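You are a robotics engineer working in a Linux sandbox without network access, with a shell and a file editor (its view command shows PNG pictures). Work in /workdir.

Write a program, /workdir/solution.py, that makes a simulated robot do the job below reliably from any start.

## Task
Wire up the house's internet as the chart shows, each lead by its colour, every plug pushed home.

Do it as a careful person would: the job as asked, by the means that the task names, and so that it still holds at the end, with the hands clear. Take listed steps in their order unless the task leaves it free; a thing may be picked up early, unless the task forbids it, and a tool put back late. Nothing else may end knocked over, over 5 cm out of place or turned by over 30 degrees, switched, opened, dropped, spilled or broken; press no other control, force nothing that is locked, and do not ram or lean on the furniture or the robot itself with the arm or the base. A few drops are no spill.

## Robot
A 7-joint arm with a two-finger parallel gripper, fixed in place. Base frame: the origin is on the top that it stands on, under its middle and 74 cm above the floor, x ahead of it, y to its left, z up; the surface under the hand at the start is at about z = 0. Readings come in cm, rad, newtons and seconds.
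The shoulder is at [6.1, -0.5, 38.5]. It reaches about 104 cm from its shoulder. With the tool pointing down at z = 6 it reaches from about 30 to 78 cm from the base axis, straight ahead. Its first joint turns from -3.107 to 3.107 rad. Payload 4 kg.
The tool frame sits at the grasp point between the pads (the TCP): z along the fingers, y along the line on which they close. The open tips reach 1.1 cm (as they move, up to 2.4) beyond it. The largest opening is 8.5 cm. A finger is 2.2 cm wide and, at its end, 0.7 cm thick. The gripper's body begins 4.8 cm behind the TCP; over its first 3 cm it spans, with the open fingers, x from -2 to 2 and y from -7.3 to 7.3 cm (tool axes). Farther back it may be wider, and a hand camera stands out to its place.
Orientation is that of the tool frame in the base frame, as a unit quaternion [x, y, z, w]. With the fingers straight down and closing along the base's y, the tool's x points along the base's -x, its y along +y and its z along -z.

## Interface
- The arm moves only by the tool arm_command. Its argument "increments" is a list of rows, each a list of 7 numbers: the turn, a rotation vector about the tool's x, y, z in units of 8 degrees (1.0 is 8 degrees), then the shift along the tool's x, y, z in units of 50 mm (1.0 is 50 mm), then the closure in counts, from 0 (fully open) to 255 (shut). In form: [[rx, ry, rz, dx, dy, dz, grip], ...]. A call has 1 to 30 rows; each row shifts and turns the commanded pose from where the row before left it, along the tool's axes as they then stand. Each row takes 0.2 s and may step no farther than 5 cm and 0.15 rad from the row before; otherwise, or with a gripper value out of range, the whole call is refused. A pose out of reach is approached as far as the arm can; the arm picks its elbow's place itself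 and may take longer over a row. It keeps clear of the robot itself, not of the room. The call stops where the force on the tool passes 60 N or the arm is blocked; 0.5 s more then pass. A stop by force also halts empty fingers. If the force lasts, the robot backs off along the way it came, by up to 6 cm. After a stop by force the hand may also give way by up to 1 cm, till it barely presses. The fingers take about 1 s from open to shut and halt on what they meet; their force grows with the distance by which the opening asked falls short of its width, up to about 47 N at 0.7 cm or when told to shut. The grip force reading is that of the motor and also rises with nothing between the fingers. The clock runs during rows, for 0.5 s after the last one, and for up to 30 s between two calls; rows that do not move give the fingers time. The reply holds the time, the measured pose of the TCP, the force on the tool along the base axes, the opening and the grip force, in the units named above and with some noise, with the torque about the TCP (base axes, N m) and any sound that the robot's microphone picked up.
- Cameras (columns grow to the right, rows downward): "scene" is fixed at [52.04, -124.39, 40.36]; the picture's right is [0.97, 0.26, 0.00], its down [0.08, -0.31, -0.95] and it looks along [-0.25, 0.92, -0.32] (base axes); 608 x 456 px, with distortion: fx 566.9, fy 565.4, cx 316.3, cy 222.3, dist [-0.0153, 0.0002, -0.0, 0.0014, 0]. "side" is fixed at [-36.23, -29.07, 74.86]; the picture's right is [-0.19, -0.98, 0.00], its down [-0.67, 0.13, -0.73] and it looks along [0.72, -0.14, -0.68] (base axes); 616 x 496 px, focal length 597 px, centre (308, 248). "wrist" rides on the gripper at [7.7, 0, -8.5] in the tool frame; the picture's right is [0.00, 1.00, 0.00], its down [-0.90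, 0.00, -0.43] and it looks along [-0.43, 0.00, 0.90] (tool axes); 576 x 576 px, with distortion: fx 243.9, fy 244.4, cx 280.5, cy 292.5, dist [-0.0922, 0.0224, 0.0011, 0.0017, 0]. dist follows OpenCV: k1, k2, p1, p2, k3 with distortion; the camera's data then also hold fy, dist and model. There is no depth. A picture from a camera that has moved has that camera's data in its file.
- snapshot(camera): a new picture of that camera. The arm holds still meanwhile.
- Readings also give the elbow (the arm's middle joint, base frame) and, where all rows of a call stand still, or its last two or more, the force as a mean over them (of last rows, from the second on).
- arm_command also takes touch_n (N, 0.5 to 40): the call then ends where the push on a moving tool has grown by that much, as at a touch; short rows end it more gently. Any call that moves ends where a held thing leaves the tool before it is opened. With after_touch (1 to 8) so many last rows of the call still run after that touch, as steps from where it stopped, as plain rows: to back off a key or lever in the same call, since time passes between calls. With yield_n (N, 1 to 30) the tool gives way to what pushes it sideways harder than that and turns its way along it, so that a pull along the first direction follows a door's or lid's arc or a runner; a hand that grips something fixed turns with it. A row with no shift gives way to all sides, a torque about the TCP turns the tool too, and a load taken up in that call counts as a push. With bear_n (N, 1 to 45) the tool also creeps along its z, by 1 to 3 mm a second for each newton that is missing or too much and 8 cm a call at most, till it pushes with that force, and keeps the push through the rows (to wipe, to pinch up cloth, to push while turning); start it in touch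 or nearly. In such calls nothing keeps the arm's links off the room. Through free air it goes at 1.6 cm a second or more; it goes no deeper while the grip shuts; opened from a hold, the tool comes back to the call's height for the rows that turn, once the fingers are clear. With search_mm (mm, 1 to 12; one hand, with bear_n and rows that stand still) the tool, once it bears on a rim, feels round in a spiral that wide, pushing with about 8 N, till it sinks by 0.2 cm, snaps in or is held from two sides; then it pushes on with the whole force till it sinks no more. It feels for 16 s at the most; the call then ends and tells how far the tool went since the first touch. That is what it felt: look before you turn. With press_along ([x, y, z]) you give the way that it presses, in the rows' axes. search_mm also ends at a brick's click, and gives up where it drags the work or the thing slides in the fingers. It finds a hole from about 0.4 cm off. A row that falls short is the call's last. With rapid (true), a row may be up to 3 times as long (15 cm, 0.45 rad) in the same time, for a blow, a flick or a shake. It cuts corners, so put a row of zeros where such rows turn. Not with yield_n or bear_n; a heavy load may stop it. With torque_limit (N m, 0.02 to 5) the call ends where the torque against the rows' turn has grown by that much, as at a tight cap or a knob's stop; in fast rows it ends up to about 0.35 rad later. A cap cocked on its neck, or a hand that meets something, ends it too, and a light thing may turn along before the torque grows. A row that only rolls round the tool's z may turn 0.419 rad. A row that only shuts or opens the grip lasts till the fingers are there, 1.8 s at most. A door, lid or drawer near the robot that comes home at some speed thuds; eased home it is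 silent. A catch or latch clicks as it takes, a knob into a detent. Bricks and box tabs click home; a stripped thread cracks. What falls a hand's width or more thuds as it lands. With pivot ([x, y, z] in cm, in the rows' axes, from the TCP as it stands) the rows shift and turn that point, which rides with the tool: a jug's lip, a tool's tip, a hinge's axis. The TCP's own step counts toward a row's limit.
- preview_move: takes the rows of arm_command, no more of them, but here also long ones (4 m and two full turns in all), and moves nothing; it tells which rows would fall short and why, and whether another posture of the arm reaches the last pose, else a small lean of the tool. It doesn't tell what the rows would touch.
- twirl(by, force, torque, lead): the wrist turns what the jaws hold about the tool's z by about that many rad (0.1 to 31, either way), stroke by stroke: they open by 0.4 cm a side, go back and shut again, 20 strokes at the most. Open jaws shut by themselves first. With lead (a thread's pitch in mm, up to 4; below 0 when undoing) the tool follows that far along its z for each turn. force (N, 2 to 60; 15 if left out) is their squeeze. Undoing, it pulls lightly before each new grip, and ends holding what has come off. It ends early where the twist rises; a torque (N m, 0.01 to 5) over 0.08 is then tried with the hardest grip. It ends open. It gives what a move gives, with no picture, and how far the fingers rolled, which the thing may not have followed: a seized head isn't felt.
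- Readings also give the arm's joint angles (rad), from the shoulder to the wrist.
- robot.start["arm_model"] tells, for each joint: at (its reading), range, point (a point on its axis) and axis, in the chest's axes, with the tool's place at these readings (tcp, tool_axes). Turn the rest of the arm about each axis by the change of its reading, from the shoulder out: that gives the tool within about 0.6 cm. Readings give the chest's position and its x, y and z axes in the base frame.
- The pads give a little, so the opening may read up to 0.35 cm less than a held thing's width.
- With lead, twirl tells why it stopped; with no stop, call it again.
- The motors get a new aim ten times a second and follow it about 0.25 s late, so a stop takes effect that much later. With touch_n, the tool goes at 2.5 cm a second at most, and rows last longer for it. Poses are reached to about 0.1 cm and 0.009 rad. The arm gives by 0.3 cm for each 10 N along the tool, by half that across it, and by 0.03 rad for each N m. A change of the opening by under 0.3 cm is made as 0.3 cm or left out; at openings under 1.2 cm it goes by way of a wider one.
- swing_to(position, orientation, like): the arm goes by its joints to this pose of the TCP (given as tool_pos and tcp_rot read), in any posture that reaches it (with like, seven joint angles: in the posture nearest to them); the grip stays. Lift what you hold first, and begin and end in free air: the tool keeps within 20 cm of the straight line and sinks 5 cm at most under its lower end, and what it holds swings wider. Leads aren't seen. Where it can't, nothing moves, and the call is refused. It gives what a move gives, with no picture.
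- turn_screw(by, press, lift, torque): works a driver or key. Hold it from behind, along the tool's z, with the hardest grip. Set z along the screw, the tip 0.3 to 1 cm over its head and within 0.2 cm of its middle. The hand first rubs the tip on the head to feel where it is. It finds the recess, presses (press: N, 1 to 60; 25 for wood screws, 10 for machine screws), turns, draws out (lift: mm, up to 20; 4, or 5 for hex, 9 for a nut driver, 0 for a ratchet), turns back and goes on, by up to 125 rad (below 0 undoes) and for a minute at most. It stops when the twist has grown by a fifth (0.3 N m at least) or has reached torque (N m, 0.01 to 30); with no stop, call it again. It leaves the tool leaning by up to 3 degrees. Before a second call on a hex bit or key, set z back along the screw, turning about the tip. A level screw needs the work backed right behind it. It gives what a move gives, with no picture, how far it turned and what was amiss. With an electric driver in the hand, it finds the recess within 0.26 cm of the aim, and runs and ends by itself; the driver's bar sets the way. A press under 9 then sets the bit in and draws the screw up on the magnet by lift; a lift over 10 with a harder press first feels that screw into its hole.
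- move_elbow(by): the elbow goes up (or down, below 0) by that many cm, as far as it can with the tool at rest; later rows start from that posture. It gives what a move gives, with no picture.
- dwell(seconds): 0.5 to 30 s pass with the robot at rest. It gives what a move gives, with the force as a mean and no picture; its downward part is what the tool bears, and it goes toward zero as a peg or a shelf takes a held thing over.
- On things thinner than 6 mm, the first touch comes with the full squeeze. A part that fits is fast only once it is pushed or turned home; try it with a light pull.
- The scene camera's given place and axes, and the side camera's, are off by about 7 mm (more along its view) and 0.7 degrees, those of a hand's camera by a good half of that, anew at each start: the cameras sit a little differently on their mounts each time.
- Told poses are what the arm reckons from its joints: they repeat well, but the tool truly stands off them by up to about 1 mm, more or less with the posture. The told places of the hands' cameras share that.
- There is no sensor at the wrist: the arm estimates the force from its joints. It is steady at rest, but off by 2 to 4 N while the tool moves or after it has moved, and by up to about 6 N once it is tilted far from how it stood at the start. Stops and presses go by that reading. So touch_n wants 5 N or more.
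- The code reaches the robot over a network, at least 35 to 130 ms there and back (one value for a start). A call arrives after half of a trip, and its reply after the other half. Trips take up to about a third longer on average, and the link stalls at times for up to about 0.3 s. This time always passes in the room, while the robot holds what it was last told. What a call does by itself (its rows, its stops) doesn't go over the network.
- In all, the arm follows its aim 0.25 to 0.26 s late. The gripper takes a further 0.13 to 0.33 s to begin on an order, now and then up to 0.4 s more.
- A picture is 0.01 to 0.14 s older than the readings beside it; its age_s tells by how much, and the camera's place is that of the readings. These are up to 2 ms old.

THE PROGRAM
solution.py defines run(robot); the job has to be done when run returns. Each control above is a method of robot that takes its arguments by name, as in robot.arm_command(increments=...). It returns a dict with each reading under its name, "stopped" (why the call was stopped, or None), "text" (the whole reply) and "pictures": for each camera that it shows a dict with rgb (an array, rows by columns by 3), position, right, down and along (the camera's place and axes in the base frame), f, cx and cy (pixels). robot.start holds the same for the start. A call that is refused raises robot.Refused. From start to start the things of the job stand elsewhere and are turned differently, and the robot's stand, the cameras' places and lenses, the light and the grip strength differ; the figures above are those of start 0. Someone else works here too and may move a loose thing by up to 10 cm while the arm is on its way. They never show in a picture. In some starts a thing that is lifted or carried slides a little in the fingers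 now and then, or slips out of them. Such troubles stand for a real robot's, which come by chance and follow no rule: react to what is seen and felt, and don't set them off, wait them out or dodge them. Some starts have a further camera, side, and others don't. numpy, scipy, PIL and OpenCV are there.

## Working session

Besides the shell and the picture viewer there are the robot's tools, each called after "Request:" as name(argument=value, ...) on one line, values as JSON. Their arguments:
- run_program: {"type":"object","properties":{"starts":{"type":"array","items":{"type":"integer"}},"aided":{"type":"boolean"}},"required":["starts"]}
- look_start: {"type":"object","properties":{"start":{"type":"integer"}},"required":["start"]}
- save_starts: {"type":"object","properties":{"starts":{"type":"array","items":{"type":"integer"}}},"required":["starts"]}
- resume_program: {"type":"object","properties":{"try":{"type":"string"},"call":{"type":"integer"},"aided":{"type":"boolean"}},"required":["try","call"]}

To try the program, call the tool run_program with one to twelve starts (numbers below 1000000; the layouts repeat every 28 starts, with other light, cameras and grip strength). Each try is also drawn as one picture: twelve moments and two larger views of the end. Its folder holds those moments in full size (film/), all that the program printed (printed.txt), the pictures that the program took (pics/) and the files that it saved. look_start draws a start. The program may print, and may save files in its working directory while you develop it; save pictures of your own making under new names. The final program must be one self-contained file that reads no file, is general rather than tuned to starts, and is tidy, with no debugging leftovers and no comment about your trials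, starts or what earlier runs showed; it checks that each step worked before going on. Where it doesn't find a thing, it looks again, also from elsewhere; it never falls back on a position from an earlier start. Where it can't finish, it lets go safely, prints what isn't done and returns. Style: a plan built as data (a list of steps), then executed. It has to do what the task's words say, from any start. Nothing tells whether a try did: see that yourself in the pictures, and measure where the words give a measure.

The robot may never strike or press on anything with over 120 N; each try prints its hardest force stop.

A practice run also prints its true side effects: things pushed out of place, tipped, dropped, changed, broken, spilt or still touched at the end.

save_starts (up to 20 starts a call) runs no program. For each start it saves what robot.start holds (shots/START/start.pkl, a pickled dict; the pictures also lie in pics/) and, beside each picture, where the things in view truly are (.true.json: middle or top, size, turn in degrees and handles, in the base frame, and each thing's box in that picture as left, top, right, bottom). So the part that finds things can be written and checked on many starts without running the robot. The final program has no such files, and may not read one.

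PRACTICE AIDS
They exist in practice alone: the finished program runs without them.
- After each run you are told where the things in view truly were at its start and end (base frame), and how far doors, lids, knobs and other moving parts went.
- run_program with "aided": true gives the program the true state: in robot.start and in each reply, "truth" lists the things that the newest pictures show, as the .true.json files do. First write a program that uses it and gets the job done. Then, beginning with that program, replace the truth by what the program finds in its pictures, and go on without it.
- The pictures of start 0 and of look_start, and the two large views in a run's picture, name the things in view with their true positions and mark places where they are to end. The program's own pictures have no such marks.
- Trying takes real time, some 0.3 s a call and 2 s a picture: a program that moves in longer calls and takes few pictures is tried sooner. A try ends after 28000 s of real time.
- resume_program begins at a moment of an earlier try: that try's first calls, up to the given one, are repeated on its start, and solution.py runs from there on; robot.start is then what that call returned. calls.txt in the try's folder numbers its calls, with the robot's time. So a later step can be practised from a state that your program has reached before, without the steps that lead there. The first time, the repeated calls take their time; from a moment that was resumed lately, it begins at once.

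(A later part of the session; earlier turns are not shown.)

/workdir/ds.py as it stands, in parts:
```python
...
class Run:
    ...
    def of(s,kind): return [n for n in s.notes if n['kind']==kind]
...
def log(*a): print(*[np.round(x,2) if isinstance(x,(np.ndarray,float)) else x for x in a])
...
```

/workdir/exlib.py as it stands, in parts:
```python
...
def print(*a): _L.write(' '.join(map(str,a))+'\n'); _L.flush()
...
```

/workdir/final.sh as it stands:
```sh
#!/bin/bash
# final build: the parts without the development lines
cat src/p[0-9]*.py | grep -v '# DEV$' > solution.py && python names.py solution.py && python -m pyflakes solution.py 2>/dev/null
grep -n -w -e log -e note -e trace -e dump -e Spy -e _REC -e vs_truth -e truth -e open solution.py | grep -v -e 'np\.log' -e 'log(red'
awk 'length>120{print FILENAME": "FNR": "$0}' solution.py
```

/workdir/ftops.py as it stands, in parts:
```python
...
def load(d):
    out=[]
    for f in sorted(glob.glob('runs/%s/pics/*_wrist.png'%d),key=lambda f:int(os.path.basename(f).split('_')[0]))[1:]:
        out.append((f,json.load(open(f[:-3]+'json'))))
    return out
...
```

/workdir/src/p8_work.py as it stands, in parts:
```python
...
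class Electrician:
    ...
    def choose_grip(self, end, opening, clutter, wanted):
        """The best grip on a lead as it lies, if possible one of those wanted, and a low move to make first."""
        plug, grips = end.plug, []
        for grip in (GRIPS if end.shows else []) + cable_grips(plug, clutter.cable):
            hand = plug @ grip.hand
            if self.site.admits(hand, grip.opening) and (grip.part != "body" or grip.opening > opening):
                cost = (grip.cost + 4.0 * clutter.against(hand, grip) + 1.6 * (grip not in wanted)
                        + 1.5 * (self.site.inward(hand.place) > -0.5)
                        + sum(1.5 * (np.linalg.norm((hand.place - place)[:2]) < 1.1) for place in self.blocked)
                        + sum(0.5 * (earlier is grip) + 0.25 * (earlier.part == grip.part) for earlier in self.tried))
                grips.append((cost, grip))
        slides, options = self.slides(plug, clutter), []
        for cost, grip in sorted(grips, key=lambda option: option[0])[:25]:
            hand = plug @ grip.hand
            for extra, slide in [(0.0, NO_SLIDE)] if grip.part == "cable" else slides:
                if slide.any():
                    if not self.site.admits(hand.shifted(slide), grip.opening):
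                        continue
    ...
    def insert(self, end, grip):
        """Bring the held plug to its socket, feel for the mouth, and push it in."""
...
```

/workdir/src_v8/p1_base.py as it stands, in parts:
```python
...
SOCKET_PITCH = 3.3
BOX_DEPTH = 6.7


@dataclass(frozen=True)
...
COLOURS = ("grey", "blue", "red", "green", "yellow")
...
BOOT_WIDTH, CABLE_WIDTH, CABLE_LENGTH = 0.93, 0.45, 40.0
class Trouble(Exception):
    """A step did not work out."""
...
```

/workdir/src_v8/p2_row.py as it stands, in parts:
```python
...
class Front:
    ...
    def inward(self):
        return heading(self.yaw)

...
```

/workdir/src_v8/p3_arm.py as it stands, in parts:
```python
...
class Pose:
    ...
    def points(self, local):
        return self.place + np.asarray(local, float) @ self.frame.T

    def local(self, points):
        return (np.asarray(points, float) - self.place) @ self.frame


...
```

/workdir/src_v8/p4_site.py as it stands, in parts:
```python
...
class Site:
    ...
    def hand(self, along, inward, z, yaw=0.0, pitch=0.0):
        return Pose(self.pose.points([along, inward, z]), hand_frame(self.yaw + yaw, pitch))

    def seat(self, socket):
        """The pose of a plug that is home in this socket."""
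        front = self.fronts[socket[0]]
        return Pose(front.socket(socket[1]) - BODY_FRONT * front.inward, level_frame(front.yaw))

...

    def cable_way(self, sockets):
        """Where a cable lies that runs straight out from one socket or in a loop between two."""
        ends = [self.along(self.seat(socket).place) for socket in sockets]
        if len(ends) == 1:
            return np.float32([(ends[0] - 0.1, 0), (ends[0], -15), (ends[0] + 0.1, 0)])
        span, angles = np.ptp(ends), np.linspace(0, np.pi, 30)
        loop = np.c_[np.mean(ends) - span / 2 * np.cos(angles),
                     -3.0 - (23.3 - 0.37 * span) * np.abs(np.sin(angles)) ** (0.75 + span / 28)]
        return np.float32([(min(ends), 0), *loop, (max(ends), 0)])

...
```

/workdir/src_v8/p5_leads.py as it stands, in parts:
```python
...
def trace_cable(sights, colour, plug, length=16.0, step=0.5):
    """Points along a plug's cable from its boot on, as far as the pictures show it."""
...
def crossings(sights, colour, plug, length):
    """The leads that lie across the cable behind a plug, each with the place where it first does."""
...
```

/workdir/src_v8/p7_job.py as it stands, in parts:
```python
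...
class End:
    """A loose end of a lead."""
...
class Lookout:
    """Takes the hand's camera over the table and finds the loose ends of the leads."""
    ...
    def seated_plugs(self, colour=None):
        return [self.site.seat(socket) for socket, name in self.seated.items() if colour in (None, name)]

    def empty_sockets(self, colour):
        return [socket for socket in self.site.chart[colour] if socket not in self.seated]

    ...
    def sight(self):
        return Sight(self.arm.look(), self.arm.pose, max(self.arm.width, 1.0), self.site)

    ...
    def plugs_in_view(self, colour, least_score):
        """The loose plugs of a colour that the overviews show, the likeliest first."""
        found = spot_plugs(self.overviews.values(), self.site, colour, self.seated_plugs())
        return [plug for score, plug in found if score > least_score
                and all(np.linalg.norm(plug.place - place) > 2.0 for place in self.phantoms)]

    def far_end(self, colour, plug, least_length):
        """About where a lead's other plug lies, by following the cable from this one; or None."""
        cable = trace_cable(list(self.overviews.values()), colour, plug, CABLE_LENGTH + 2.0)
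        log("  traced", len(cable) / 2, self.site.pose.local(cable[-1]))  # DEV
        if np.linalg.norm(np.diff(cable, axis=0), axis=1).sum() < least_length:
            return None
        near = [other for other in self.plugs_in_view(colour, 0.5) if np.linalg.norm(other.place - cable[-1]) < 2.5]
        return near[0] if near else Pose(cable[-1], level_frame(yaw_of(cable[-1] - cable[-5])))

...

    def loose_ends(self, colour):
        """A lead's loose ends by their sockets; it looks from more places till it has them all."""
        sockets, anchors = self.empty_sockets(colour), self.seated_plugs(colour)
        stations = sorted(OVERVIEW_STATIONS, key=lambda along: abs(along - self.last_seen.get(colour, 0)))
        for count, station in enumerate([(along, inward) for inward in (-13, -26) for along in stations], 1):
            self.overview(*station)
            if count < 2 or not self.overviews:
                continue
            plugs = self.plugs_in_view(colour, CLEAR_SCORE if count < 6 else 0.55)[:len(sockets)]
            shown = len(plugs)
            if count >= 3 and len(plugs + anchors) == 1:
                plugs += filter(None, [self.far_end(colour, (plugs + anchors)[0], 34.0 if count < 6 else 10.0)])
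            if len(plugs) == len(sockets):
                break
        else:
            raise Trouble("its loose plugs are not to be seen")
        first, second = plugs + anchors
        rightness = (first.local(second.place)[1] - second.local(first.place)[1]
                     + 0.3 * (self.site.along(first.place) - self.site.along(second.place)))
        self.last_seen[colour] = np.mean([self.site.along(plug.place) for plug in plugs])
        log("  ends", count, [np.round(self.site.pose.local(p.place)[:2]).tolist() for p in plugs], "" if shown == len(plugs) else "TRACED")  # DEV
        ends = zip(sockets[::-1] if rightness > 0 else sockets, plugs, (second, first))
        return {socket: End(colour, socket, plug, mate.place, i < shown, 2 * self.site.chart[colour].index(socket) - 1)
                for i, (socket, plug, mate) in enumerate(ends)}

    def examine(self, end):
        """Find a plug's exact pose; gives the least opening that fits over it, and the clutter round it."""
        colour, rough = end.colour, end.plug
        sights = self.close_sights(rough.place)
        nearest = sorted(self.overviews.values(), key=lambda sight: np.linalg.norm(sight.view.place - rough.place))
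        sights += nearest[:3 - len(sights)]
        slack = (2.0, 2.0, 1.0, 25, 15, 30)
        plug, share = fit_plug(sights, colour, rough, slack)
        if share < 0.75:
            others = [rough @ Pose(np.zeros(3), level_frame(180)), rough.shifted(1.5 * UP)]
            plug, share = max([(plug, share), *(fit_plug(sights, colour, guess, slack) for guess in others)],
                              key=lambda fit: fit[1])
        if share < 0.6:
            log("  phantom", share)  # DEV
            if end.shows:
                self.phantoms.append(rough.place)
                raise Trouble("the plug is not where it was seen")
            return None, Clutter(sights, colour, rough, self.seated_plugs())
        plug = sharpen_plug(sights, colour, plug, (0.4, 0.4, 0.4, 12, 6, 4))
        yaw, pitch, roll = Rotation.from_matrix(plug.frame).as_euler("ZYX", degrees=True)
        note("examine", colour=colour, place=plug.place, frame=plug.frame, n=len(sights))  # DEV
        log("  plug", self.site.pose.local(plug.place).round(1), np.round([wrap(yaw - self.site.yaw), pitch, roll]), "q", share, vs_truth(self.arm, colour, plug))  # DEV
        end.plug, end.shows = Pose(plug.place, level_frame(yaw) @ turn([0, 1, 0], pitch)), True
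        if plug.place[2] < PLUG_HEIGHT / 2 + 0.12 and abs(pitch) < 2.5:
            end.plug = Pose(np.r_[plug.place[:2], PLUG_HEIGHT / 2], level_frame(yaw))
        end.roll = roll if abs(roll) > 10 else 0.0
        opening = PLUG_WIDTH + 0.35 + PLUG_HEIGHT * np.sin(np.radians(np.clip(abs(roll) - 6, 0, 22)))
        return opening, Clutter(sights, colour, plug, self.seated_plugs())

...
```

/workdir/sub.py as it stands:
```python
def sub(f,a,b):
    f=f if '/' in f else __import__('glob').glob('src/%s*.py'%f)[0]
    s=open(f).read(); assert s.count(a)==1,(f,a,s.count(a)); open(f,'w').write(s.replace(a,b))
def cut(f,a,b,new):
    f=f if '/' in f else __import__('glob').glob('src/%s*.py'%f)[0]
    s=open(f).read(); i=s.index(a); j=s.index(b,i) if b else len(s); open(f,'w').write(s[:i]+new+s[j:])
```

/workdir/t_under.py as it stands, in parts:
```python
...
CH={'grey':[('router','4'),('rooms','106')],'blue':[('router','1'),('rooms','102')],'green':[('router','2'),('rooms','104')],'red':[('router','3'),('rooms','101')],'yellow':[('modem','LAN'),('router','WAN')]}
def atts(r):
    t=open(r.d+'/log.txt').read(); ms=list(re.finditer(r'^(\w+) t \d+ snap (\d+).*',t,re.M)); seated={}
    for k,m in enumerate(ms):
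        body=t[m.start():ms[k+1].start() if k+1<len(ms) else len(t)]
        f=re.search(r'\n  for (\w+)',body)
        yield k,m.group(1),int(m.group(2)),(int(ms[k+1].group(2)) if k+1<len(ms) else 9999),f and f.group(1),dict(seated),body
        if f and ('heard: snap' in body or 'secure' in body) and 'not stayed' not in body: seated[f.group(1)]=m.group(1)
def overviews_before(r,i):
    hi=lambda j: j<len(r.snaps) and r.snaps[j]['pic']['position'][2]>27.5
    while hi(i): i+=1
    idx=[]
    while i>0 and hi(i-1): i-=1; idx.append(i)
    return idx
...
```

View /workdir/tmp/a.png

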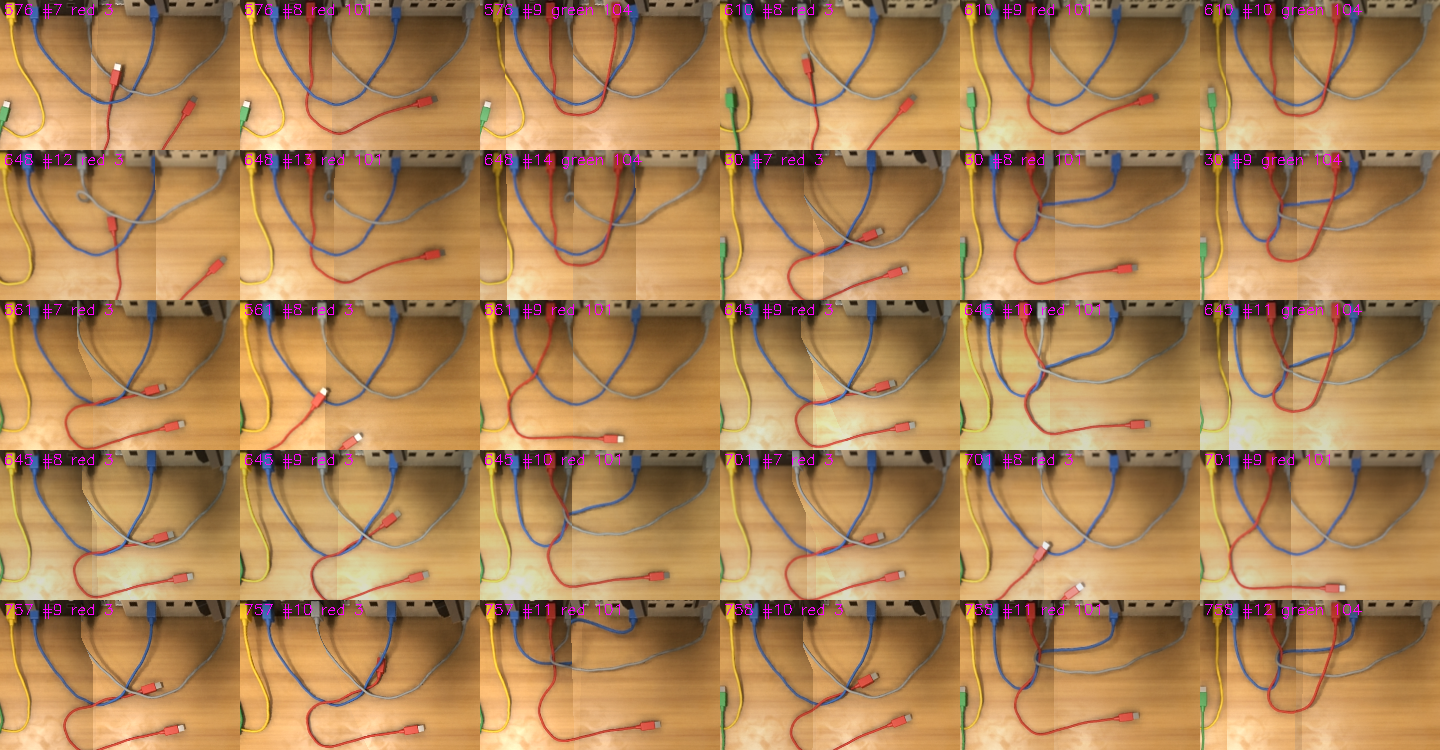

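```bash
cd /workdir && cat > tmp/e4.py <<'EOF'
import sys; sys.path.insert(0,'.')
from sub import *
sub('p1','BOX_DEPTH = 6.7\n','BOX_DEPTH = 6.7\nTABLE_DEPTH = 30.6              # from the devices, which are screwed down, to the table\'s edge\n')
sub('p4_','''    def cable_way(self, sockets):''','''    def on_table(self, place, margin=0.5):
        return place[2] > 0 and self.inward(place) > margin - TABLE_DEPTH

    def cable_way(self, sockets):''')
sub('p7','''        return [plug for score, plug in found if score > least_score
''','''        return [plug for score, plug in found if score > least_score and self.site.on_table(plug.place)
''')
sub('p7','''        """About where a lead's other plug lies, by following the cable from this one; or None."""
        cable = trace_cable(list(self.overviews.values()), colour, plug, CABLE_LENGTH + 2.0)
''','''        """About where a lead's other plug lies or leaves the table, by following the cable; or None."""
        cable = trace_cable(list(self.overviews.values()), colour, plug, CABLE_LENGTH + 2.0)
        while len(cable) > 1 and not self.site.on_table(cable[-1], 2.0):
            cable = cable[:-1]
''')
sub('p7','''    def loose_ends(self, colour):
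        """A lead's loose ends by their sockets; it looks from more places till it has them all."""
        sockets, anchors = self.empty_sockets(colour), self.seated_plugs(colour)
''','''    def pinned_length(self, end):
        """How much of an end has run in under a finished lead, so that lifting it out would hook the two."""
        places = self.site.pose.local([end.plug.points([1.0, 0, 0]), end.mate, self.site.seat(end.socket).place])
        for colour in COLOURS:
            way = self.site.cable_way(self.site.chart[colour])
            inside = [cv2.pointPolygonTest(way, place, False) > 0 for place in places[:, :2].tolist()]
            if inside == [True, False, False] and not self.empty_sockets(colour):
                under = crossings(list(self.overviews.values()), end.colour, end.plug, 9.0).get(colour)
                if under is not None:
                    return np.linalg.norm(under - end.plug.place) + 2.0
        return 0.0

    def loose_ends(self, colour):
        """A lead's loose ends by their sockets; it looks from more places till it has them all.

        If only one plug of a free lead is to be found, that one stands for both.
        """
        sockets, anchors, plugs = self.empty_sockets(colour), self.seated_plugs(colour), []
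''')
sub('p7','''        else:
            raise Trouble("its loose plugs are not to be seen")
''','''        else:
            if not plugs:
                raise Trouble("its loose plugs are not to be seen")
            plugs, shown = 2 * plugs, 2
''')
sub('p7','''        if share < 0.6:
            log("  phantom", share)  # DEV''','''        if share < 0.6 or not self.site.on_table(plug.place):
            log("  phantom", share)  # DEV''')
sub('p8','''        plug, grips = end.plug, []
''','''        plug, grips = end.plug, []
        pinned = self.lookout.pinned_length(end) if len(self.tried) < 4 else 0.0
        log("  pinned", pinned) if pinned else None  # DEV
''')
sub('p8','''                        + 1.5 * (self.site.inward(hand.place) > -0.5)
''','''                        + 1.5 * (self.site.inward(hand.place) > -0.5)
                        + 6.0 * (np.linalg.norm(grip.hand.place[:2]) < pinned)
''')
EOF
python tmp/e4.py && ./final.sh; cat body_c.py | head -40; grep -n "" runs/043_start1006/calls.txt | sed -n '395,400p;1395,1398p'
cat > t_under4.py <<'EOF'
from t_under import *
C=pickle.load(open('tmp/under0.pkl','rb'))+pickle.load(open('tmp/under1.pkl','rb'))
for c in sorted(C,key=lambda c:(c[2],c[4],c[0],c[1])):
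    d,k,col,sock,o,depth,i0,i1,n,pl,fr,a,b=c
    if b is None: continue
    r=Run(d); r.sight(r.of('site')[0]['snap']); r.site.chart={k:tuple(v) for k,v in CH.items()}
    L=Lookout(None,r.site); A=list(atts(r))[k]
    L.seated={s:c2 for c2,ss in CH.items() for s in ss if s[1] in A[5]}
    L.overviews={i:r.sight(i) for i in overviews_before(r,i0)}
    s=[s for s in CH[col] if s[1]==sock][0]; other=[x for x in CH[col] if x!=s][0]; plug=Pose(pl,fr)
    mate=r.site.seat(other).place if other in L.seated else max(L.plugs_in_view(col,.5)[:2],key=lambda p:np.linalg.norm(p.place-pl)).place
    print(d[5:],k,col,sock,o,depth,b,'->',round(L.pinned_length(End(col,s,plug,mate,True,1)),1))
EOF
python t_under4.py
```

```text
unused globals: ['run']
long lines: 0
1201:        """About how many cables are in the way of the open fingers."""
def run(robot):
    robot = Spy(robot); job = Electrician(robot)
    job.survey()
    for k, (along, inward, z) in enumerate(CHART_LOOKS[:9]):
        sight = job.lookout.sight_from(job.site.hand(along, inward - back, z, yaw, pitch) for pitch in (48, 40) for back in (0, 8) for yaw in (0, -20, 20))
        log("look", k, job.site.pose.local(job.arm.pose.place).round(), round(job.site.turn_of(job.arm.pose)), job.arm.winding())
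        sight and wiring_in(sight.view, job.site)
    job.read_chart(); log("END", robot.last["t"]); dump()
395:395 474.8 s snapshot
396:396 475.0 s preview_move
397:397 477.2 s arm_command
398:398 477.2 s snapshot
399:399 483.1 s arm_command
400:400 483.9 s arm_command
1395:1395 1696.5 s preview_move
1396:1396 1698.7 s arm_command
1397:1397 1698.7 s snapshot
1398:1398 1701.7 s arm_command
028_start34 10 blue 1 grey -0.5 8.6 -> 0.0
028_start35 10 blue 1 grey 0.2 4.2 -> 0.0
028_start39 11 blue 1 grey -0.8 12.2 -> 0.0
031_start619 10 blue 1 grey 1.0 3.0 -> 0.0
030_start576 7 red 3 blue 2.2 4.8 -> 0.0
031_start610 8 red 3 blue 6.3 7.8 -> 0.0
040_start648 12 red 3 blue 3.7 4.5 -> 0.0
042_start757 10 red 3 blue -0.1 5.9 -> 8.0
028_start30 7 red 3 grey 2.4 3.3 -> 5.3
028_start49 7 red 101 grey 0.2 9.5 -> 0.0
030_start561 7 red 3 grey 1.4 2.5 -> 4.6
030_start569 11 red 101 grey 0.3 8.7 -> 0.0
040_start645 9 red 3 grey 1.8 4.4 -> 6.4
041_start645 8 red 3 grey 1.7 4.0 -> 6.0
041_start645 9 red 3 grey 5.3 5.4 -> 7.4
041_start677 9 red 101 grey -0.6 9.4 -> 0.0
041_start684 9 red 101 grey 1.3 9.0 -> 0.0
041_start701 7 red 3 grey 1.7 2.5 -> 4.5
041_start729 7 red 3 grey 1.6 2.9 -> 4.9
042_start757 9 red 3 grey 1.7 2.5 -> 4.6
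042_start757 10 red 3 grey 5.4 6.0 -> 8.0
042_start758 10 red 3 grey 3.1 3.6 -> 5.6
040_start648 18 yellow LAN green 5.5 7.5 -> 9.5
041_start681 22 yellow LAN green -1.0 8.2 -> 0.0
041_start681 23 yellow LAN green -0.4 8.2 -> 0.0
041_start681 24 yellow LAN green -1.6 8.5 -> 0.0
041_start681 25 yellow LAN green -1.7 8.4 -> 0.0
041_start681 26 yellow LAN green -0.6 8.3 -> 0.0
041_start681 27 yellow LAN green -0.8 7.8 -> 0.0
```

```bash
cd /workdir && cat mkbody.py | head -40; cat body_x.py | head -30
```

```text
import pickle,sys
C=pickle.load(open('cases.pkl','rb'))
open('body_x.py','w').write('CASES='+repr(C)+'''
def case_job(robot):
    robot=Spy(robot); job=Electrician(robot); arm=job.arm
    c=min(CASES,key=lambda c:np.abs(np.array(c['pos'])-robot.start['tool_pos']).sum()+abs(c['t']-robot.start['t']))
    job.site=Site({k:Front(BOXES[k],np.array(v[0]),v[1]) for k,v in c['fronts'].items()}); job.site.wood=np.array([0.28,-0.5,180.0])
    job.lookout=Lookout(arm,job.site); job.seated=job.lookout.seated
    arm.mount=np.array(c['mount']); arm.grip=SHUT; job.held=Pose(np.array(c['held'][0]),np.array(c['held'][1]))
    note("site", **fr_state(job.site, arm)); note('case',case=c)
    print(c['d'],c['sock'],c['grip'],c['res'])
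    return job,c
'''+open(sys.argv[1]).read())
CASES=[{'d': '028_start26', 'call': 211, 't': 247.5, 'pos': [56.06, -60.21, 9.05], 'colour': 'grey', 'sock': ('rooms', '106'), 'part': 'boot', 'grip': 20, 'snap': 52, 'roll': 0.956698132404463, 'res': 'FAIL', 'held': ([-2.7678328375283616, 0.022376249357392908, 2.1320473127488206], [[-0.9999840585540477, -0.0015635170116692846, 0.005425684503238243], [-0.0028209118192301596, 0.9707251530195794, -0.24017643463009056], [-0.004891328478295672, -0.24018791124798153, -0.970714088800636]]), 'mount': [0.13213827578230955, 0.2994346113352175, -0.21294057989714776, 0.0064739342345167695, 0.0020589799483352075, 0.00030232393917598336], 'fronts': {'modem': ([23.009051072273216, -18.778106825499037, 0.008630160004342162], 45.04665511389581), 'router': ([36.76526244057682, -32.502308656519276, 0.008630160004342162], 45.047971921864075), 'rooms': ([54.80566966230323, -50.522989079038204, 0.008630160004342162], 45.04160104578109)}}, {'d': '028_start26', 'call': 303, 't': 358.7, 'pos': [55.93, -60.16, 9.01], 'colour': 'grey', 'sock': ('rooms', '106'), 'part': 'boot', 'grip': 22, 'snap': 59, 'roll': 1.8130746483203943, 'res': 'ok', 'held': ([-2.7261776852942177, 0.0007653411373951258, 2.1207140495220678], [[-0.9999942968860295, 0.0017733722004032023, -0.002874255808766976], [0.0025724722618107316, 0.9513785364822896, -0.30801341319377423], [0.0021882828605113, -0.3080190505015158, -0.9513776726128625]]), 'mount': [0.13213827578230955, 0.2994346113352175, -0.21294057989714776, 0.0064739342345167695, 0.0020589799483352075, 0.00030232393917598336], 'fronts': {'modem': ([23.009051072273216, -18.778106825499037, 0.008630160004342162], 45.04665511389581), 'router': ([36.76526244057682, -32.502308656519276, 0.008630160004342162], 45.047971921864075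), 'rooms': ([54.80566966230323, -50.522989079038204, 0.008630160004342162], 45.04160104578109)}}, {'d': '028_start26', 'call': 434, 't': 526.3, 'pos': [34.92, -39.18, 9.07], 'colour': 'red', 'sock': ('router', '3'), 'part': 'boot', 'grip': 20, 'snap': 84, 'roll': -1.7562433662817416, 'res': 'ok', 'held': ([-2.7392505772161844, 0.07382099508987494, 2.169959522217667], [[-0.9999891876431719, -0.003796226126886226, 0.0026857520255546136], [-0.0043358433562616025, 0.96990720980712, -0.2434362438638859], [-0.0016807912241523539, -0.24344525674442896, -0.9699131826661084]]), 'mount': [0.13213827578230955, 0.2994346113352175, -0.21294057989714776, 0.0064739342345167695, 0.0020589799483352075, 0.00030232393917598336], 'fronts': {'modem': ([23.009051072273216, -18.778106825499037, 0.008630160004342162], 45.04665511389581), 'router': ([36.76526244057682, -32.502308656519276, 0.008630160004342162], 45.047971921864075), 'rooms': ([54.80566966230323, -50.522989079038204, 0.008630160004342162], 45.04160104578109)}}, {'d': '028_start30', 'call': 83, 't': 98.7, 'pos': [53.71, -51.13, 9.07], 'colour': 'blue', 'sock': ('rooms', '102'), 'part': 'boot', 'grip': 18, 'snap': 24, 'roll': -3.871952994799444, 'res': 'ok', 'held': ([-2.730683202912765, 0.023655423843948142, 2.1062846863670313], [[-0.9999958604210777, 0.0006526774947220413, 0.0028023477293284585], [0.00027445071767479137, 0.9911291228563294, -0.1329021689170136], [-0.002864230701559614, -0.13290084965165097, -0.9911251991269101]]), 'mount': [-0.2233183589483079, -0.14205260134875855, 0.3358399543042618, 0.0018829928334339657, -0.0018247518361350563, -0.0046301699043673344], 'fronts': {'modem': ([29.99863621943572, -18.767536472541302, -0.030767255621135865], 44.912917033919136), 'router': ([43.75174830994139, -32.5466064221648, -0.030767255621135865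], 44.89992904358494), 'rooms': ([61.72148536296424, -50.58693821383187, -0.030767255621135865], 44.94612552885275)}}, {'d': '028_start30', 'call': 201, 't': 238.8, 'pos': [62.74, -60.11, 8.92], 'colour': 'grey', 'sock': ('rooms', '106'), 'part': 'boot', 'grip': 23, 'snap': 48, 'roll': -1.4210256045148815, 'res': 'ok', 'held': ([-2.77648474973131, -0.022568152916981887, 2.1801120569469568], [[-0.9999978450709738, 0.0009098083106397915, -0.0018660391868228765], [0.0015216890021645811, 0.9326692114309622, -0.36072957532108174], [0.0014122025313527433, -0.36073163750575743, -0.9326685860403069]]), 'mount': [-0.2233183589483079, -0.14205260134875855, 0.3358399543042618, 0.0018829928334339657, -0.0018247518361350563, -0.0046301699043673344], 'fronts': {'modem': ([29.99863621943572, -18.767536472541302, -0.030767255621135865], 44.912917033919136), 'router': ([43.75174830994139, -32.5466064221648, -0.030767255621135865], 44.89992904358494), 'rooms': ([61.72148536296424, -50.58693821383187, -0.030767255621135865], 44.94612552885275)}}, {'d': '028_start30', 'call': 336, 't': 401.4, 'pos': [43.35, -38.36, 9.36], 'colour': 'red', 'sock': ('router', '3'), 'part': 'body', 'grip': 10, 'snap': 73, 'roll': 4.330582661587174, 'res': 'probe', 'held': ([-0.2154287894868574, 0.0, 2.600183708274585], [[-0.9396926207859083, 0.0, -0.34202014332566866], [0.0, 0.9999999999999999, 0.0], [0.34202014332566866, 0.0, -0.9396926207859083]]), 'mount': [-0.2233183589483079, -0.14205260134875855, 0.3358399543042618, 0.0018829928334339657, -0.0018247518361350563, -0.0046301699043673344], 'fronts': {'modem': ([29.99863621943572, -18.767536472541302, -0.030767255621135865], 44.912917033919136), 'router': ([43.75174830994139, -32.5466064221648, -0.030767255621135865], 44.89992904358494), 'rooms': ([61.72148536296424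, -50.58693821383187, -0.030767255621135865], 44.94612552885275)}}, {'d': '028_start30', 'call': 435, 't': 531.0, 'pos': [58.46, -55.86, 8.95], 'colour': 'green', 'sock': ('rooms', '104'), 'part': 'boot', 'grip': 18, 'snap': 90, 'roll': 0.05521081899257601, 'res': 'ok', 'held': ([-2.743771802446213, 0.023111852330096383, 2.0133725496079573], [[-0.999999146601171, -0.0006303269086040499, 0.0011443272776013938], [-0.0007839940100059602, 0.9901955466852057, -0.13968595018175198], [-0.00104505996107781, -0.13968672811965677, -0.9901951958260062]]), 'mount': [-0.2233183589483079, -0.14205260134875855, 0.3358399543042618, 0.0018829928334339657, -0.0018247518361350563, -0.0046301699043673344], 'fronts': {'modem': ([29.99863621943572, -18.767536472541302, -0.030767255621135865], 44.912917033919136), 'router': ([43.75174830994139, -32.5466064221648, -0.030767255621135865], 44.89992904358494), 'rooms': ([61.72148536296424, -50.58693821383187, -0.030767255621135865], 44.94612552885275)}}, {'d': '028_start30', 'call': 474, 't': 581.3, 'pos': [41.04, -36.05, 9.47], 'colour': 'green', 'sock': ('router', '2'), 'part': 'body', 'grip': 3, 'snap': 97, 'roll': -17.385501039628384, 'res': 'probe', 'held': ([-0.19812169154900516, -0.0, 2.7466755061613384], [[-0.9396926207859083, 0.0, -0.34202014332566866], [0.0, 0.9999999999999999, 0.0], [0.34202014332566866, 0.0, -0.9396926207859083]]), 'mount': [-0.2233183589483079, -0.14205260134875855, 0.3358399543042618, 0.0018829928334339657, -0.0018247518361350563, -0.0046301699043673344], 'fronts': {'modem': ([29.99863621943572, -18.767536472541302, -0.030767255621135865], 44.912917033919136), 'router': ([43.75174830994139, -32.5466064221648, -0.030767255621135865], 44.89992904358494), 'rooms': ([61.72148536296424, -50.58693821383187, -0.030767255621135865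], 44.94612552885275)}}, {'d': '028_start34', 'call': 208, 't': 261.1, 'pos': [49.04, -60.5, 8.94], 'colour': 'grey', 'sock': ('rooms', '106'), 'part': 'boot', 'grip': 18, 'snap': 50, 'roll': 1.1374299885967882, 'res': 'ok', 'held': ([-2.767129752372492, -0.05003748781786754, 2.1072677107873012], [[-0.9999868046002134, -0.005124562617048415, -0.0003598380728671996], [-0.005028364176365943, 0.9907414656903595, -0.13566894897296217], [0.0010517505239247505, -0.13566534937006694, -0.9907541606277175]]), 'mount': [0.1098843180074563, 0.09350429143609743, -0.36697259104648455, -0.00485674909763506, 0.003909698376227302, -0.003984355608161647], 'fronts': {'modem': ([15.912092072087178, -18.794038327500516, -0.07192827229647716], 44.98309562447768), 'router': ([29.654314280895278, -32.54665594817582, -0.07192827229647716], 44.992363686201486), 'rooms': ([47.67684861267365, -50.57753512878965, -0.07192827229647716], 44.98101029362999)}}, {'d': '028_start34', 'call': 411, 't': 524.2, 'pos': [23.62, -35.27, 9.02], 'colour': 'blue', 'sock': ('router', '1'), 'part': 'boot', 'grip': 19, 'snap': 89, 'roll': -2.106389292936101, 'res': 'ok', 'held': ([-2.828547708014689, -0.03713339105134139, 2.1344707674533954], [[-0.9999855167124228, -0.005341945047445528, 0.0006557350830264791], [-0.005017008018739685, 0.9693236265109075, 0.24573672236416488], [-0.0019483315757184033, 0.24572987346037686, -0.969336388099208]]), 'mount': [0.1098843180074563, 0.09350429143609743, -0.36697259104648455, -0.00485674909763506, 0.003909698376227302, -0.003984355608161647], 'fronts': {'modem': ([15.912092072087178, -18.794038327500516, -0.07192827229647716], 44.98309562447768), 'router': ([29.654314280895278, -32.54665594817582, -0.07192827229647716], 44.992363686201486), 'rooms': ([47.67684861267365, -50.57753512878965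, -0.07192827229647716], 44.98101029362999)}}, {'d': '028_start34', 'call': 608, 't': 793.0, 'pos': [27.22, -35.7, 9.39], 'colour': 'green', 'sock': ('router', '2'), 'part': 'body', 'grip': 9, 'snap': 127, 'roll': -4.797087156930523, 'res': 'probe', 'held': ([-0.3036078637646469, -0.0, 2.5231576706760777], [[-0.9848077530122081, 0.0, -0.17364817766693033], [0.0, 1.0, 0.0], [0.17364817766693033, 0.0, -0.9848077530122081]]), 'mount': [0.1098843180074563, 0.09350429143609743, -0.36697259104648455, -0.00485674909763506, 0.003909698376227302, -0.003984355608161647], 'fronts': {'modem': ([15.912092072087178, -18.794038327500516, -0.07192827229647716], 44.98309562447768), 'router': ([29.654314280895278, -32.54665594817582, -0.07192827229647716], 44.992363686201486), 'rooms': ([47.67684861267365, -50.57753512878965, -0.07192827229647716], 44.98101029362999)}}, {'d': '028_start35', 'call': 268, 't': 317.2, 'pos': [52.58, -56.99, 9.09], 'colour': 'grey', 'sock': ('rooms', '106'), 'part': 'boot', 'grip': 18, 'snap': 65, 'roll': 1.659046283783888, 'res': 'ok', 'held': ([-2.7793609263285792, 0.015050277092228725, 2.1180818737748046], [[-0.9999775763401962, -0.0016488740136919816, -0.006490611009244009], [-0.0006950158942747507, 0.9895332873438548, -0.14430311913250565], [0.006660613312079729, -0.14429537225063865, -0.9895122443797024]]), 'mount': [0.10190689339233988, 0.21817449785583992, -0.5007754496900555, -0.0037292952185979627, 0.002090321886867969, -0.004623480259611166], 'fronts': {'modem': ([19.480372578605504, -15.20665071272383, -0.035021995383310627], 44.99441705361482), 'router': ([33.22348551040314, -28.95502881741456, -0.035021995383310627], 45.047586480434), 'rooms': ([51.24095593739415, -46.973405940262765, -0.035021995383310627], 44.957271215987724)}}, {'d': '028_start39',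 'call': 493, 't': 609.0, 'pos': [36.19, -11.17, 9.04], 'colour': 'blue', 'sock': ('router', '1'), 'part': 'body', 'grip': 0, 'snap': 107, 'roll': -30.95572475313727, 'res': 'probe', 'held': ([-0.4055460364087651, 0.0, 2.181406473003123], [[-0.9848077530122081, 0.0, -0.17364817766693033], [0.0, 1.0, 0.0], [0.17364817766693033, 0.0, -0.9848077530122081]]), 'mount': [-0.16036632048155577, 0.008637446734344207, 0.022906133325317466, 0.0023007037417658864, 0.0005398809991855083, 0.004961422643709915], 'fronts': {'modem': ([19.53629190445733, -7.024013099214682, 0.012036535416665458], 89.98124678189836), 'router': ([38.97727429483465, -7.030825731640988, 0.012036535416665458], 89.96418031096954), 'rooms': ([64.46662921587873, -7.038773708779873, 0.012036535416665458], 89.93414990800574)}}, {'d': '028_start41', 'call': 314, 't': 372.7, 'pos': [36.59, -8.04, 9.05], 'colour': 'blue', 'sock': ('router', '1'), 'part': 'boot', 'grip': 19, 'snap': 72, 'roll': -5.344547185506921, 'res': 'ok', 'held': ([-2.7096380912838427, -0.05316805471955277, 2.1262095742428793], [[-0.9999999842300217, -6.155146025793504e-05, -0.00016658743778735305], [-0.00010032608518086251, 0.9697957579292916, 0.2439183835569337], [0.00014654225779876426, 0.2439183964234115, -0.9697957488108505]]), 'mount': [-0.09087830198778639, -0.04866547018989041, -0.0027268232074018866, 0.0009106850152450469, -0.010454886871206397, 0.003492339892987369], 'fronts': {'modem': ([19.453854823475623, -1.9521423306435965, 0.024610120237309664], 89.83975111370292), 'router': ([38.900198964876644, -2.017723984776162, 0.024610120237309664], 89.83871742368177), 'rooms': ([64.35751745799432, -2.0776856871869205, 0.024610120237309664], 89.89665398555837)}}, {'d': '028_start41', 'call': 545, 't': 663.8, 'pos': [39.39, -6.47, 9.52], 'colour':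 'green', 'sock': ('router', '2'), 'part': 'body', 'grip': 3, 'snap': 117, 'roll': -13.633261128393952, 'res': 'probe', 'held': ([-0.23027981110534057, 0.0, 2.7264131633159145], [[-0.9396926207859083, 0.0, -0.34202014332566866], [0.0, 0.9999999999999999, 0.0], [0.34202014332566866, 0.0, -0.9396926207859083]]), 'mount': [-0.09087830198778639, -0.04866547018989041, -0.0027268232074018866, 0.0009106850152450469, -0.010454886871206397, 0.003492339892987369], 'fronts': {'modem': ([19.453854823475623, -1.9521423306435965, 0.024610120237309664], 89.83975111370292), 'router': ([38.900198964876644, -2.017723984776162, 0.024610120237309664], 89.83871742368177), 'rooms': ([64.35751745799432, -2.0776856871869205, 0.024610120237309664], 89.89665398555837)}}, {'d': '028_start43', 'call': 491, 't': 621.3, 'pos': [63.37, 30.91, 8.92], 'colour': 'green', 'sock': ('rooms', '104'), 'part': 'boot', 'grip': 19, 'snap': 105, 'roll': 2.1887069420911565, 'res': 'ok', 'held': ([-2.6724674748135087, 0.013702722441486515, 2.0451745916377853], [[-0.9999886888355807, -0.0007028266571712609, -0.004704065856921985], [-0.0018070545868522424, 0.9710013069916146, 0.23906734694285722], [0.004399631190955216, 0.23907314331657226, -0.9709915938823144]]), 'mount': [0.1826860882501141, 0.06313105306527321, 0.3851974061351817, -0.0010885096640709357, 0.0038202063509000916, -0.0012444164758815624], 'fronts': {'modem': ([25.93373077949229, 1.7258959607777562, -0.051417306329743735], 135.06606597284193), 'router': ([39.64797111715488, 15.50396436953569, -0.051417306329743735], 135.02622314167544), 'rooms': ([57.67345659245277< truncated 67978 characters > -0.0004617751155187419], [-0.00719170727197877, -0.0005033482878642345, -0.9999740126558366]]), 'mount': [0.07809055950945594, 0.04442557115115837, 0.04573794063864841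, -0.0011525790047776502, -0.0003677891069564498, 0.008264261118950362], 'fronts': {'modem': ([22.984522480553704, -11.78046508723807, -0.003773079911689953], 45.01142726801133), 'router': ([36.7171425052453, -25.51863787930131, -0.003773079911689953], 45.067769252966364), 'rooms': ([54.7678621301797, -43.551082184426434, -0.003773079911689953], 44.995465498585354)}}, {'d': '031_start613', 'call': 95, 't': 111.7, 'pos': [53.72, -50.97, 9.02], 'colour': 'blue', 'sock': ('rooms', '102'), 'part': 'boot', 'grip': 20, 'snap': 26, 'roll': -1.9418587612696494, 'res': 'FAIL', 'held': ([-2.7809620652835854, 0.05928203492230466, 2.0651161143570143], [[-0.9999991037734748, -0.0008425375277350672, 0.0010404723744580208], [-0.0010710478470302414, 0.969744230608306, -0.2441208308572092], [-0.0008033111209389393, -0.24412172646534175, -0.9697442638958088]]), 'mount': [0.18914089743509405, -0.2625827289157112, 0.11397054080736901, -0.0010312635120769975, 0.0008196895889197321, -0.0018468889105274398], 'fronts': {'modem': ([30.121226128768622, -18.636899683814274, -0.009792477364333812], 44.86812303216818), 'router': ([43.85317682279112, -32.425044640482774, -0.009792477364333812], 44.88629450231109), 'rooms': ([61.80775588636612, -50.46952125012122, -0.009792477364333812], 44.944118961437056)}}, {'d': '031_start613', 'call': 310, 't': 366.0, 'pos': [62.78, -60.03, 9.02], 'colour': 'grey', 'sock': ('rooms', '106'), 'part': 'boot', 'grip': 23, 'snap': 57, 'roll': -1.2135470114765605, 'res': 'probe', 'held': ([-2.7787347005678846, 0.0011835006225666689, 2.2143901075749355], [[-0.9999942721825199, -0.0018548343434701864, 0.0028311113914192], [-0.0027350983500392455, 0.9355694761572508, -0.35313209216929403], [-0.0019936998690758124, -0.35313781286121915, -0.9355691905404038]]), 'mount': [0.18914089743509405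, -0.2625827289157112, 0.11397054080736901, -0.0010312635120769975, 0.0008196895889197321, -0.0018468889105274398], 'fronts': {'modem': ([30.121226128768622, -18.636899683814274, -0.009792477364333812], 44.86812303216818), 'router': ([43.85317682279112, -32.425044640482774, -0.009792477364333812], 44.88629450231109), 'rooms': ([61.80775588636612, -50.46952125012122, -0.009792477364333812], 44.944118961437056)}}, {'d': '031_start613', 'call': 529, 't': 604.8, 'pos': [62.84, -60.07, 8.89], 'colour': 'grey', 'sock': ('rooms', '106'), 'part': 'boot', 'grip': 23, 'snap': 97, 'roll': 1.3195155246309243, 'res': 'ok', 'held': ([-2.770939535578755, -0.010877684842682811, 2.097113924224187], [[-0.9999888235176772, -0.004583739971069278, 0.0011585195769865664], [-0.004695528566316285, 0.9342519518202439, -0.3565827288744479], [0.0005521333313131247, -0.3565841833956502, -0.9342630332517938]]), 'mount': [0.18914089743509405, -0.2625827289157112, 0.11397054080736901, -0.0010312635120769975, 0.0008196895889197321, -0.0018468889105274398], 'fronts': {'modem': ([30.121226128768622, -18.636899683814274, -0.009792477364333812], 44.86812303216818), 'router': ([43.85317682279112, -32.425044640482774, -0.009792477364333812], 44.88629450231109), 'rooms': ([61.80775588636612, -50.46952125012122, -0.009792477364333812], 44.944118961437056)}}, {'d': '031_start613', 'call': 622, 't': 719.4, 'pos': [42.27, -39.29, 8.6], 'colour': 'red', 'sock': ('router', '3'), 'part': 'boot', 'grip': 26, 'snap': 115, 'roll': 0.5713017344361565, 'res': 'ok', 'held': ([-2.7282000034592784, -0.06348677608363573, 1.66], [[-0.9999847259009168, -0.005527021337769784, 0.0], [-0.005527021337769775, 0.9999847259009168, 0.0], [0.0, 0.0, -1.0]]), 'mount': [0.18914089743509405, -0.2625827289157112, 0.11397054080736901, -0.0010312635120769975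, 0.0008196895889197321, -0.0018468889105274398], 'fronts': {'modem': ([30.121226128768622, -18.636899683814274, -0.009792477364333812], 44.86812303216818), 'router': ([43.85317682279112, -32.425044640482774, -0.009792477364333812], 44.88629450231109), 'rooms': ([61.80775588636612, -50.46952125012122, -0.009792477364333812], 44.944118961437056)}}, {'d': '031_start613', 'call': 809, 't': 966.3, 'pos': [58.46, -55.55, 9.11], 'colour': 'green', 'sock': ('rooms', '104'), 'part': 'boot', 'grip': 18, 'snap': 150, 'roll': 3.6939567768104435, 'res': 'ok', 'held': ([-2.6972590493833892, -0.071270698538207, 2.0630831158968013], [[-0.9999778120625068, 0.003795038678788324, 0.005474766123585852], [0.003033033086064254, 0.9911069918768902, -0.13303282062348393], [-0.00593094368379109, -0.13301326375278408, -0.9910965117347814]]), 'mount': [0.18914089743509405, -0.2625827289157112, 0.11397054080736901, -0.0010312635120769975, 0.0008196895889197321, -0.0018468889105274398], 'fronts': {'modem': ([30.121226128768622, -18.636899683814274, -0.009792477364333812], 44.86812303216818), 'router': ([43.85317682279112, -32.425044640482774, -0.009792477364333812], 44.88629450231109), 'rooms': ([61.80775588636612, -50.46952125012122, -0.009792477364333812], 44.944118961437056)}}, {'d': '031_start613', 'call': 850, 't': 1020.5, 'pos': [40.88, -36.06, 9.31], 'colour': 'green', 'sock': ('router', '2'), 'part': 'body', 'grip': 5, 'snap': 157, 'roll': -25.93899421114648, 'res': 'probe', 'held': ([-0.027539716918013823, 0.0, 2.7757590269209977], [[-0.8660254037844387, 0.0, -0.49999999999999994], [0.0, 1.0, 0.0], [0.49999999999999994, 0.0, -0.8660254037844387]]), 'mount': [0.18914089743509405, -0.2625827289157112, 0.11397054080736901, -0.0010312635120769975, 0.0008196895889197321, -0.0018468889105274398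], 'fronts': {'modem': ([30.121226128768622, -18.636899683814274, -0.009792477364333812], 44.86812303216818), 'router': ([43.85317682279112, -32.425044640482774, -0.009792477364333812], 44.88629450231109), 'rooms': ([61.80775588636612, -50.46952125012122, -0.009792477364333812], 44.944118961437056)}}, {'d': '031_start614', 'call': 194, 't': 235.5, 'pos': [55.9, -60.25, 9.0], 'colour': 'grey', 'sock': ('rooms', '106'), 'part': 'boot', 'grip': 20, 'snap': 46, 'roll': 1.3288322738474467, 'res': 'ok', 'held': ([-2.695082627605318, -0.06467155407702307, 2.0872598015015935], [[-0.9999994266446535, 0.0010297320685679285, 0.0002938745155818406], [0.0009276684445792201, 0.9701223585574066, -0.24261440364964157], [-0.0005349220699107195, -0.24261399192726135, -0.9701227575825121]]), 'mount': [0.38866857620837786, -0.22868837200955977, -0.05352051869583856, 0.00700743474699787, -0.006945356851493777, -0.0032322408217288867], 'fronts': {'modem': ([22.9842649442158, -18.784115399430473, -0.033061451278489244], 44.9902294675613), 'router': ([36.721442601324476, -32.53673629396, -0.033061451278489244], 44.978704333217365), 'rooms': ([54.74532844642919, -50.556029389564294, -0.033061451278489244], 44.98845062835974)}}, {'d': '031_start614', 'call': 330, 't': 407.9, 'pos': [34.94, -39.23, 8.98], 'colour': 'red', 'sock': ('router', '3'), 'part': 'boot', 'grip': 18, 'snap': 71, 'roll': -0.1681825657141756, 'res': 'ok', 'held': ([-2.745359468817952, -0.051537477625274164, 2.099089604423397], [[-0.9999950803909315, -0.0029042596353058094, -0.001185103331201358], [-0.00271927722069325, 0.990978581613354, -0.13399274724768764], [0.0015635617454743877, -0.13398886543126043, -0.9909816038732063]]), 'mount': [0.38866857620837786, -0.22868837200955977, -0.05352051869583856, 0.00700743474699787, -0.006945356851493777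, -0.0032322408217288867], 'fronts': {'modem': ([22.9842649442158, -18.784115399430473, -0.033061451278489244], 44.9902294675613), 'router': ([36.721442601324476, -32.53673629396, -0.033061451278489244], 44.978704333217365), 'rooms': ([54.74532844642919, -50.556029389564294, -0.033061451278489244], 44.98845062835974)}}, {'d': '031_start619', 'call': 284, 't': 355.7, 'pos': [55.7, -67.19, 8.94], 'colour': 'grey', 'sock': ('rooms', '106'), 'part': 'boot', 'grip': 23, 'snap': 64, 'roll': 2.9326451705750634, 'res': 'ok', 'held': ([-2.685541923308257, 0.022689206080421798, 2.1543711139503543], [[-0.9999960783114892, 0.00279316177769998, -0.00020398266147376998], [0.0026819697013159096, 0.934119771645561, -0.3569496592789614], [-0.0008064739077055067, -0.3569488065089012, -0.9341235994940432]]), 'mount': [0.09537966158228359, 0.39550370954836206, -0.37376772033999384, -0.004981493907782832, -0.002762855401247435, 0.0013947880316523469], 'fronts': {'modem': ([22.938292422838273, -25.81543245383199, -0.05285835217206727], 44.94906500003613), 'router': ([36.666363879522365, -39.582670713204536, -0.05285835217206727], 45.01295189022231), 'rooms': ([54.70559726907057, -57.63918779083496, -0.05285835217206727], 44.953989053231574)}}, {'d': '031_start619', 'call': 508, 't': 633.2, 'pos': [34.78, -46.21, 8.9], 'colour': 'red', 'sock': ('router', '3'), 'part': 'boot', 'grip': 20, 'snap': 106, 'roll': -1.5937925944939286, 'res': 'FAIL', 'held': ([-2.6951864285797367, -0.06015963113038936, 2.0103321321301273], [[-0.9999984841007487, -0.0017188463719035024, 0.0002781426871985432], [-0.0017359108671288175, 0.9717079762141116, -0.23617915990903335], [0.00013568222445241066, -0.23617928471613497, -0.9717094869668139]]), 'mount': [0.09537966158228359, 0.39550370954836206, -0.37376772033999384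, -0.004981493907782832, -0.002762855401247435, 0.0013947880316523469], 'fronts': {'modem': ([22.938292422838273, -25.81543245383199, -0.05285835217206727], 44.94906500003613), 'router': ([36.666363879522365, -39.582670713204536, -0.05285835217206727], 45.01295189022231), 'rooms': ([54.70559726907057, -57.63918779083496, -0.05285835217206727], 44.953989053231574)}}, {'d': '031_start619', 'call': 689, 't': 862.7, 'pos': [51.25, -62.79, 8.98], 'colour': 'green', 'sock': ('rooms', '104'), 'part': 'boot', 'grip': 20, 'snap': 130, 'roll': -1.0244278578045336, 'res': 'ok', 'held': ([-2.788533125595972, 0.0427440874851861, 2.0446613992812273], [[-0.9999921094855457, 0.003529714512230922, -0.0018226579795306008], [0.0038641450259238436, 0.9707254542421435, -0.2401606980119823], [0.0009216017940674799, -0.24016584603528887, -0.970731434047691]]), 'mount': [0.09537966158228359, 0.39550370954836206, -0.37376772033999384, -0.004981493907782832, -0.002762855401247435, 0.0013947880316523469], 'fronts': {'modem': ([22.938292422838273, -25.81543245383199, -0.05285835217206727], 44.94906500003613), 'router': ([36.666363879522365, -39.582670713204536, -0.05285835217206727], 45.01295189022231), 'rooms': ([54.70559726907057, -57.63918779083496, -0.05285835217206727], 44.953989053231574)}}, {'d': '031_start620', 'call': 95, 't': 130.1, 'pos': [37.04, -11.69, 9.56], 'colour': 'yellow', 'sock': ('router', 'WAN'), 'part': 'body', 'grip': 3, 'snap': 28, 'roll': 4.236287987856096, 'res': 'FAIL', 'held': ([-0.27081535379772426, 0.0, 2.9283450178920445], [[-0.9396926207859083, 0.0, -0.34202014332566866], [0.0, 0.9999999999999999, 0.0], [0.34202014332566866, 0.0, -0.9396926207859083]]), 'mount': [0.025082607102125183, -0.21985158837581403, -0.22597621097312162, -0.0035200294521760505, 0.0009311884890568279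, 0.003976888088769461], 'fronts': {'modem': ([24.562712573928387, -7.0807850866281035, -0.04395012828755304], 89.96731835064267), 'router': ([44.00706787285333, -7.093563154643558, -0.04395012828755304], 89.92122192485324), 'rooms': ([69.5078846834864, -7.106468766010989, -0.04395012828755304], 89.95837440821698)}}, {'d': '031_start620', 'call': 356, 't': 460.8, 'pos': [77.73, -13.08, 8.72], 'colour': 'grey', 'sock': ('rooms', '106'), 'part': 'boot', 'grip': 26, 'snap': 69, 'roll': 3.313270953727378, 'res': 'ok', 'held': ([-2.75243683054682, -0.00021758358882806306, 1.7500000000000002], [[-0.9999979626463983, 0.002018589371990103, 0.0], [0.0020185893719901022, 0.9999979626463982, 0.0], [0.0, 0.0, -0.9999999999999999]]), 'mount': [0.025082607102125183, -0.21985158837581403, -0.22597621097312162, -0.0035200294521760505, 0.0009311884890568279, 0.003976888088769461], 'fronts': {'modem': ([24.562712573928387, -7.0807850866281035, -0.04395012828755304], 89.96731835064267), 'router': ([44.00706787285333, -7.093563154643558, -0.04395012828755304], 89.92122192485324), 'rooms': ([69.5078846834864, -7.106468766010989, -0.04395012828755304], 89.95837440821698)}}, {'d': '031_start621', 'call': 250, 't': 324.9, 'pos': [56.0, -60.38, 8.97], 'colour': 'grey', 'sock': ('rooms', '106'), 'part': 'boot', 'grip': 20, 'snap': 59, 'roll': 0.15412176988735052, 'res': 'ok', 'held': ([-2.7526212658370897, 0.05482625190789747, 1.9983020678163133], [[-0.9999954724611051, 0.002054139159809197, 0.0021989928612695525], [0.0014718956244308787, 0.9712765299923883, -0.23794901934913812], [-0.0026246105544552195, -0.2379447053377273, -0.9712751559785618]]), 'mount': [0.08978559113863756, 0.08482025655926839, 0.12237267961147219, 0.00010504607711012641, -0.0035264764209829657, 0.005335669822593994], 'fronts':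 {'modem': ([22.97886739661511, -18.817609690193482, -0.0576446165775175], 44.93865211788693), 'router': ([36.72336548979136, -32.58584449145879, -0.0576446165775175], 44.940159250767664), 'rooms': ([54.73203813933444, -50.638837394607016, -0.0576446165775175], 44.94821228707814)}}, {'d': '031_start621', 'call': 381, 't': 493.7, 'pos': [34.85, -39.08, 8.94], 'colour': 'red', 'sock': ('router', '3'), 'part': 'boot', 'grip': 20, 'snap': 84, 'roll': 0.8133346146618112, 'res': 'ok', 'held': ([-2.645344543049955, -0.04272112258176719, 2.1059971065581884], [[-0.9999840554372591, 0.001929571541850529, -0.005307129630740544], [0.0031479733630874725, 0.9707142077858498, -0.24021660447686577], [0.004688191011242586, -0.2402294810308563, -0.9707048044120764]]), 'mount': [0.08978559113863756, 0.08482025655926839, 0.12237267961147219, 0.00010504607711012641, -0.0035264764209829657, 0.005335669822593994], 'fronts': {'modem': ([22.97886739661511, -18.817609690193482, -0.0576446165775175], 44.93865211788693), 'router': ([36.72336548979136, -32.58584449145879, -0.0576446165775175], 44.940159250767664), 'rooms': ([54.73203813933444, -50.638837394607016, -0.0576446165775175], 44.94821228707814)}}]
def case_job(robot):
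    robot=Spy(robot); job=Electrician(robot); arm=job.arm
    c=min(CASES,key=lambda c:np.abs(np.array(c['pos'])-robot.start['tool_pos']).sum()+abs(c['t']-robot.start['t']))
    job.site=Site({k:Front(BOXES[k],np.array(v[0]),v[1]) for k,v in c['fronts'].items()}); job.site.wood=np.array([0.28,-0.5,180.0])
    job.lookout=Lookout(arm,job.site); job.seated=job.lookout.seated
    arm.mount=np.array(c['mount']); arm.grip=SHUT; job.held=Pose(np.array(c['held'][0]),np.array(c['held'][1]))
    note("site", **fr_state(job.site, arm)); note('case',case=c)
    print(c['d'],c['sock'],c['grip'],c['res'])
    return job,c
def run(robot):
    job,c=case_job(robot)
    end=End(c['colour'],c['sock'],None,None,True,1)
    job.secure=lambda s: print('SECURE')
    job.let_go=lambda: None
    try: job.insert(end,GRIPS[c['grip']])
    except Trouble as t: print(t)
    print(job.snapped, job.arm.width); dump()
    print(open('log.txt').read()[-900:])
```

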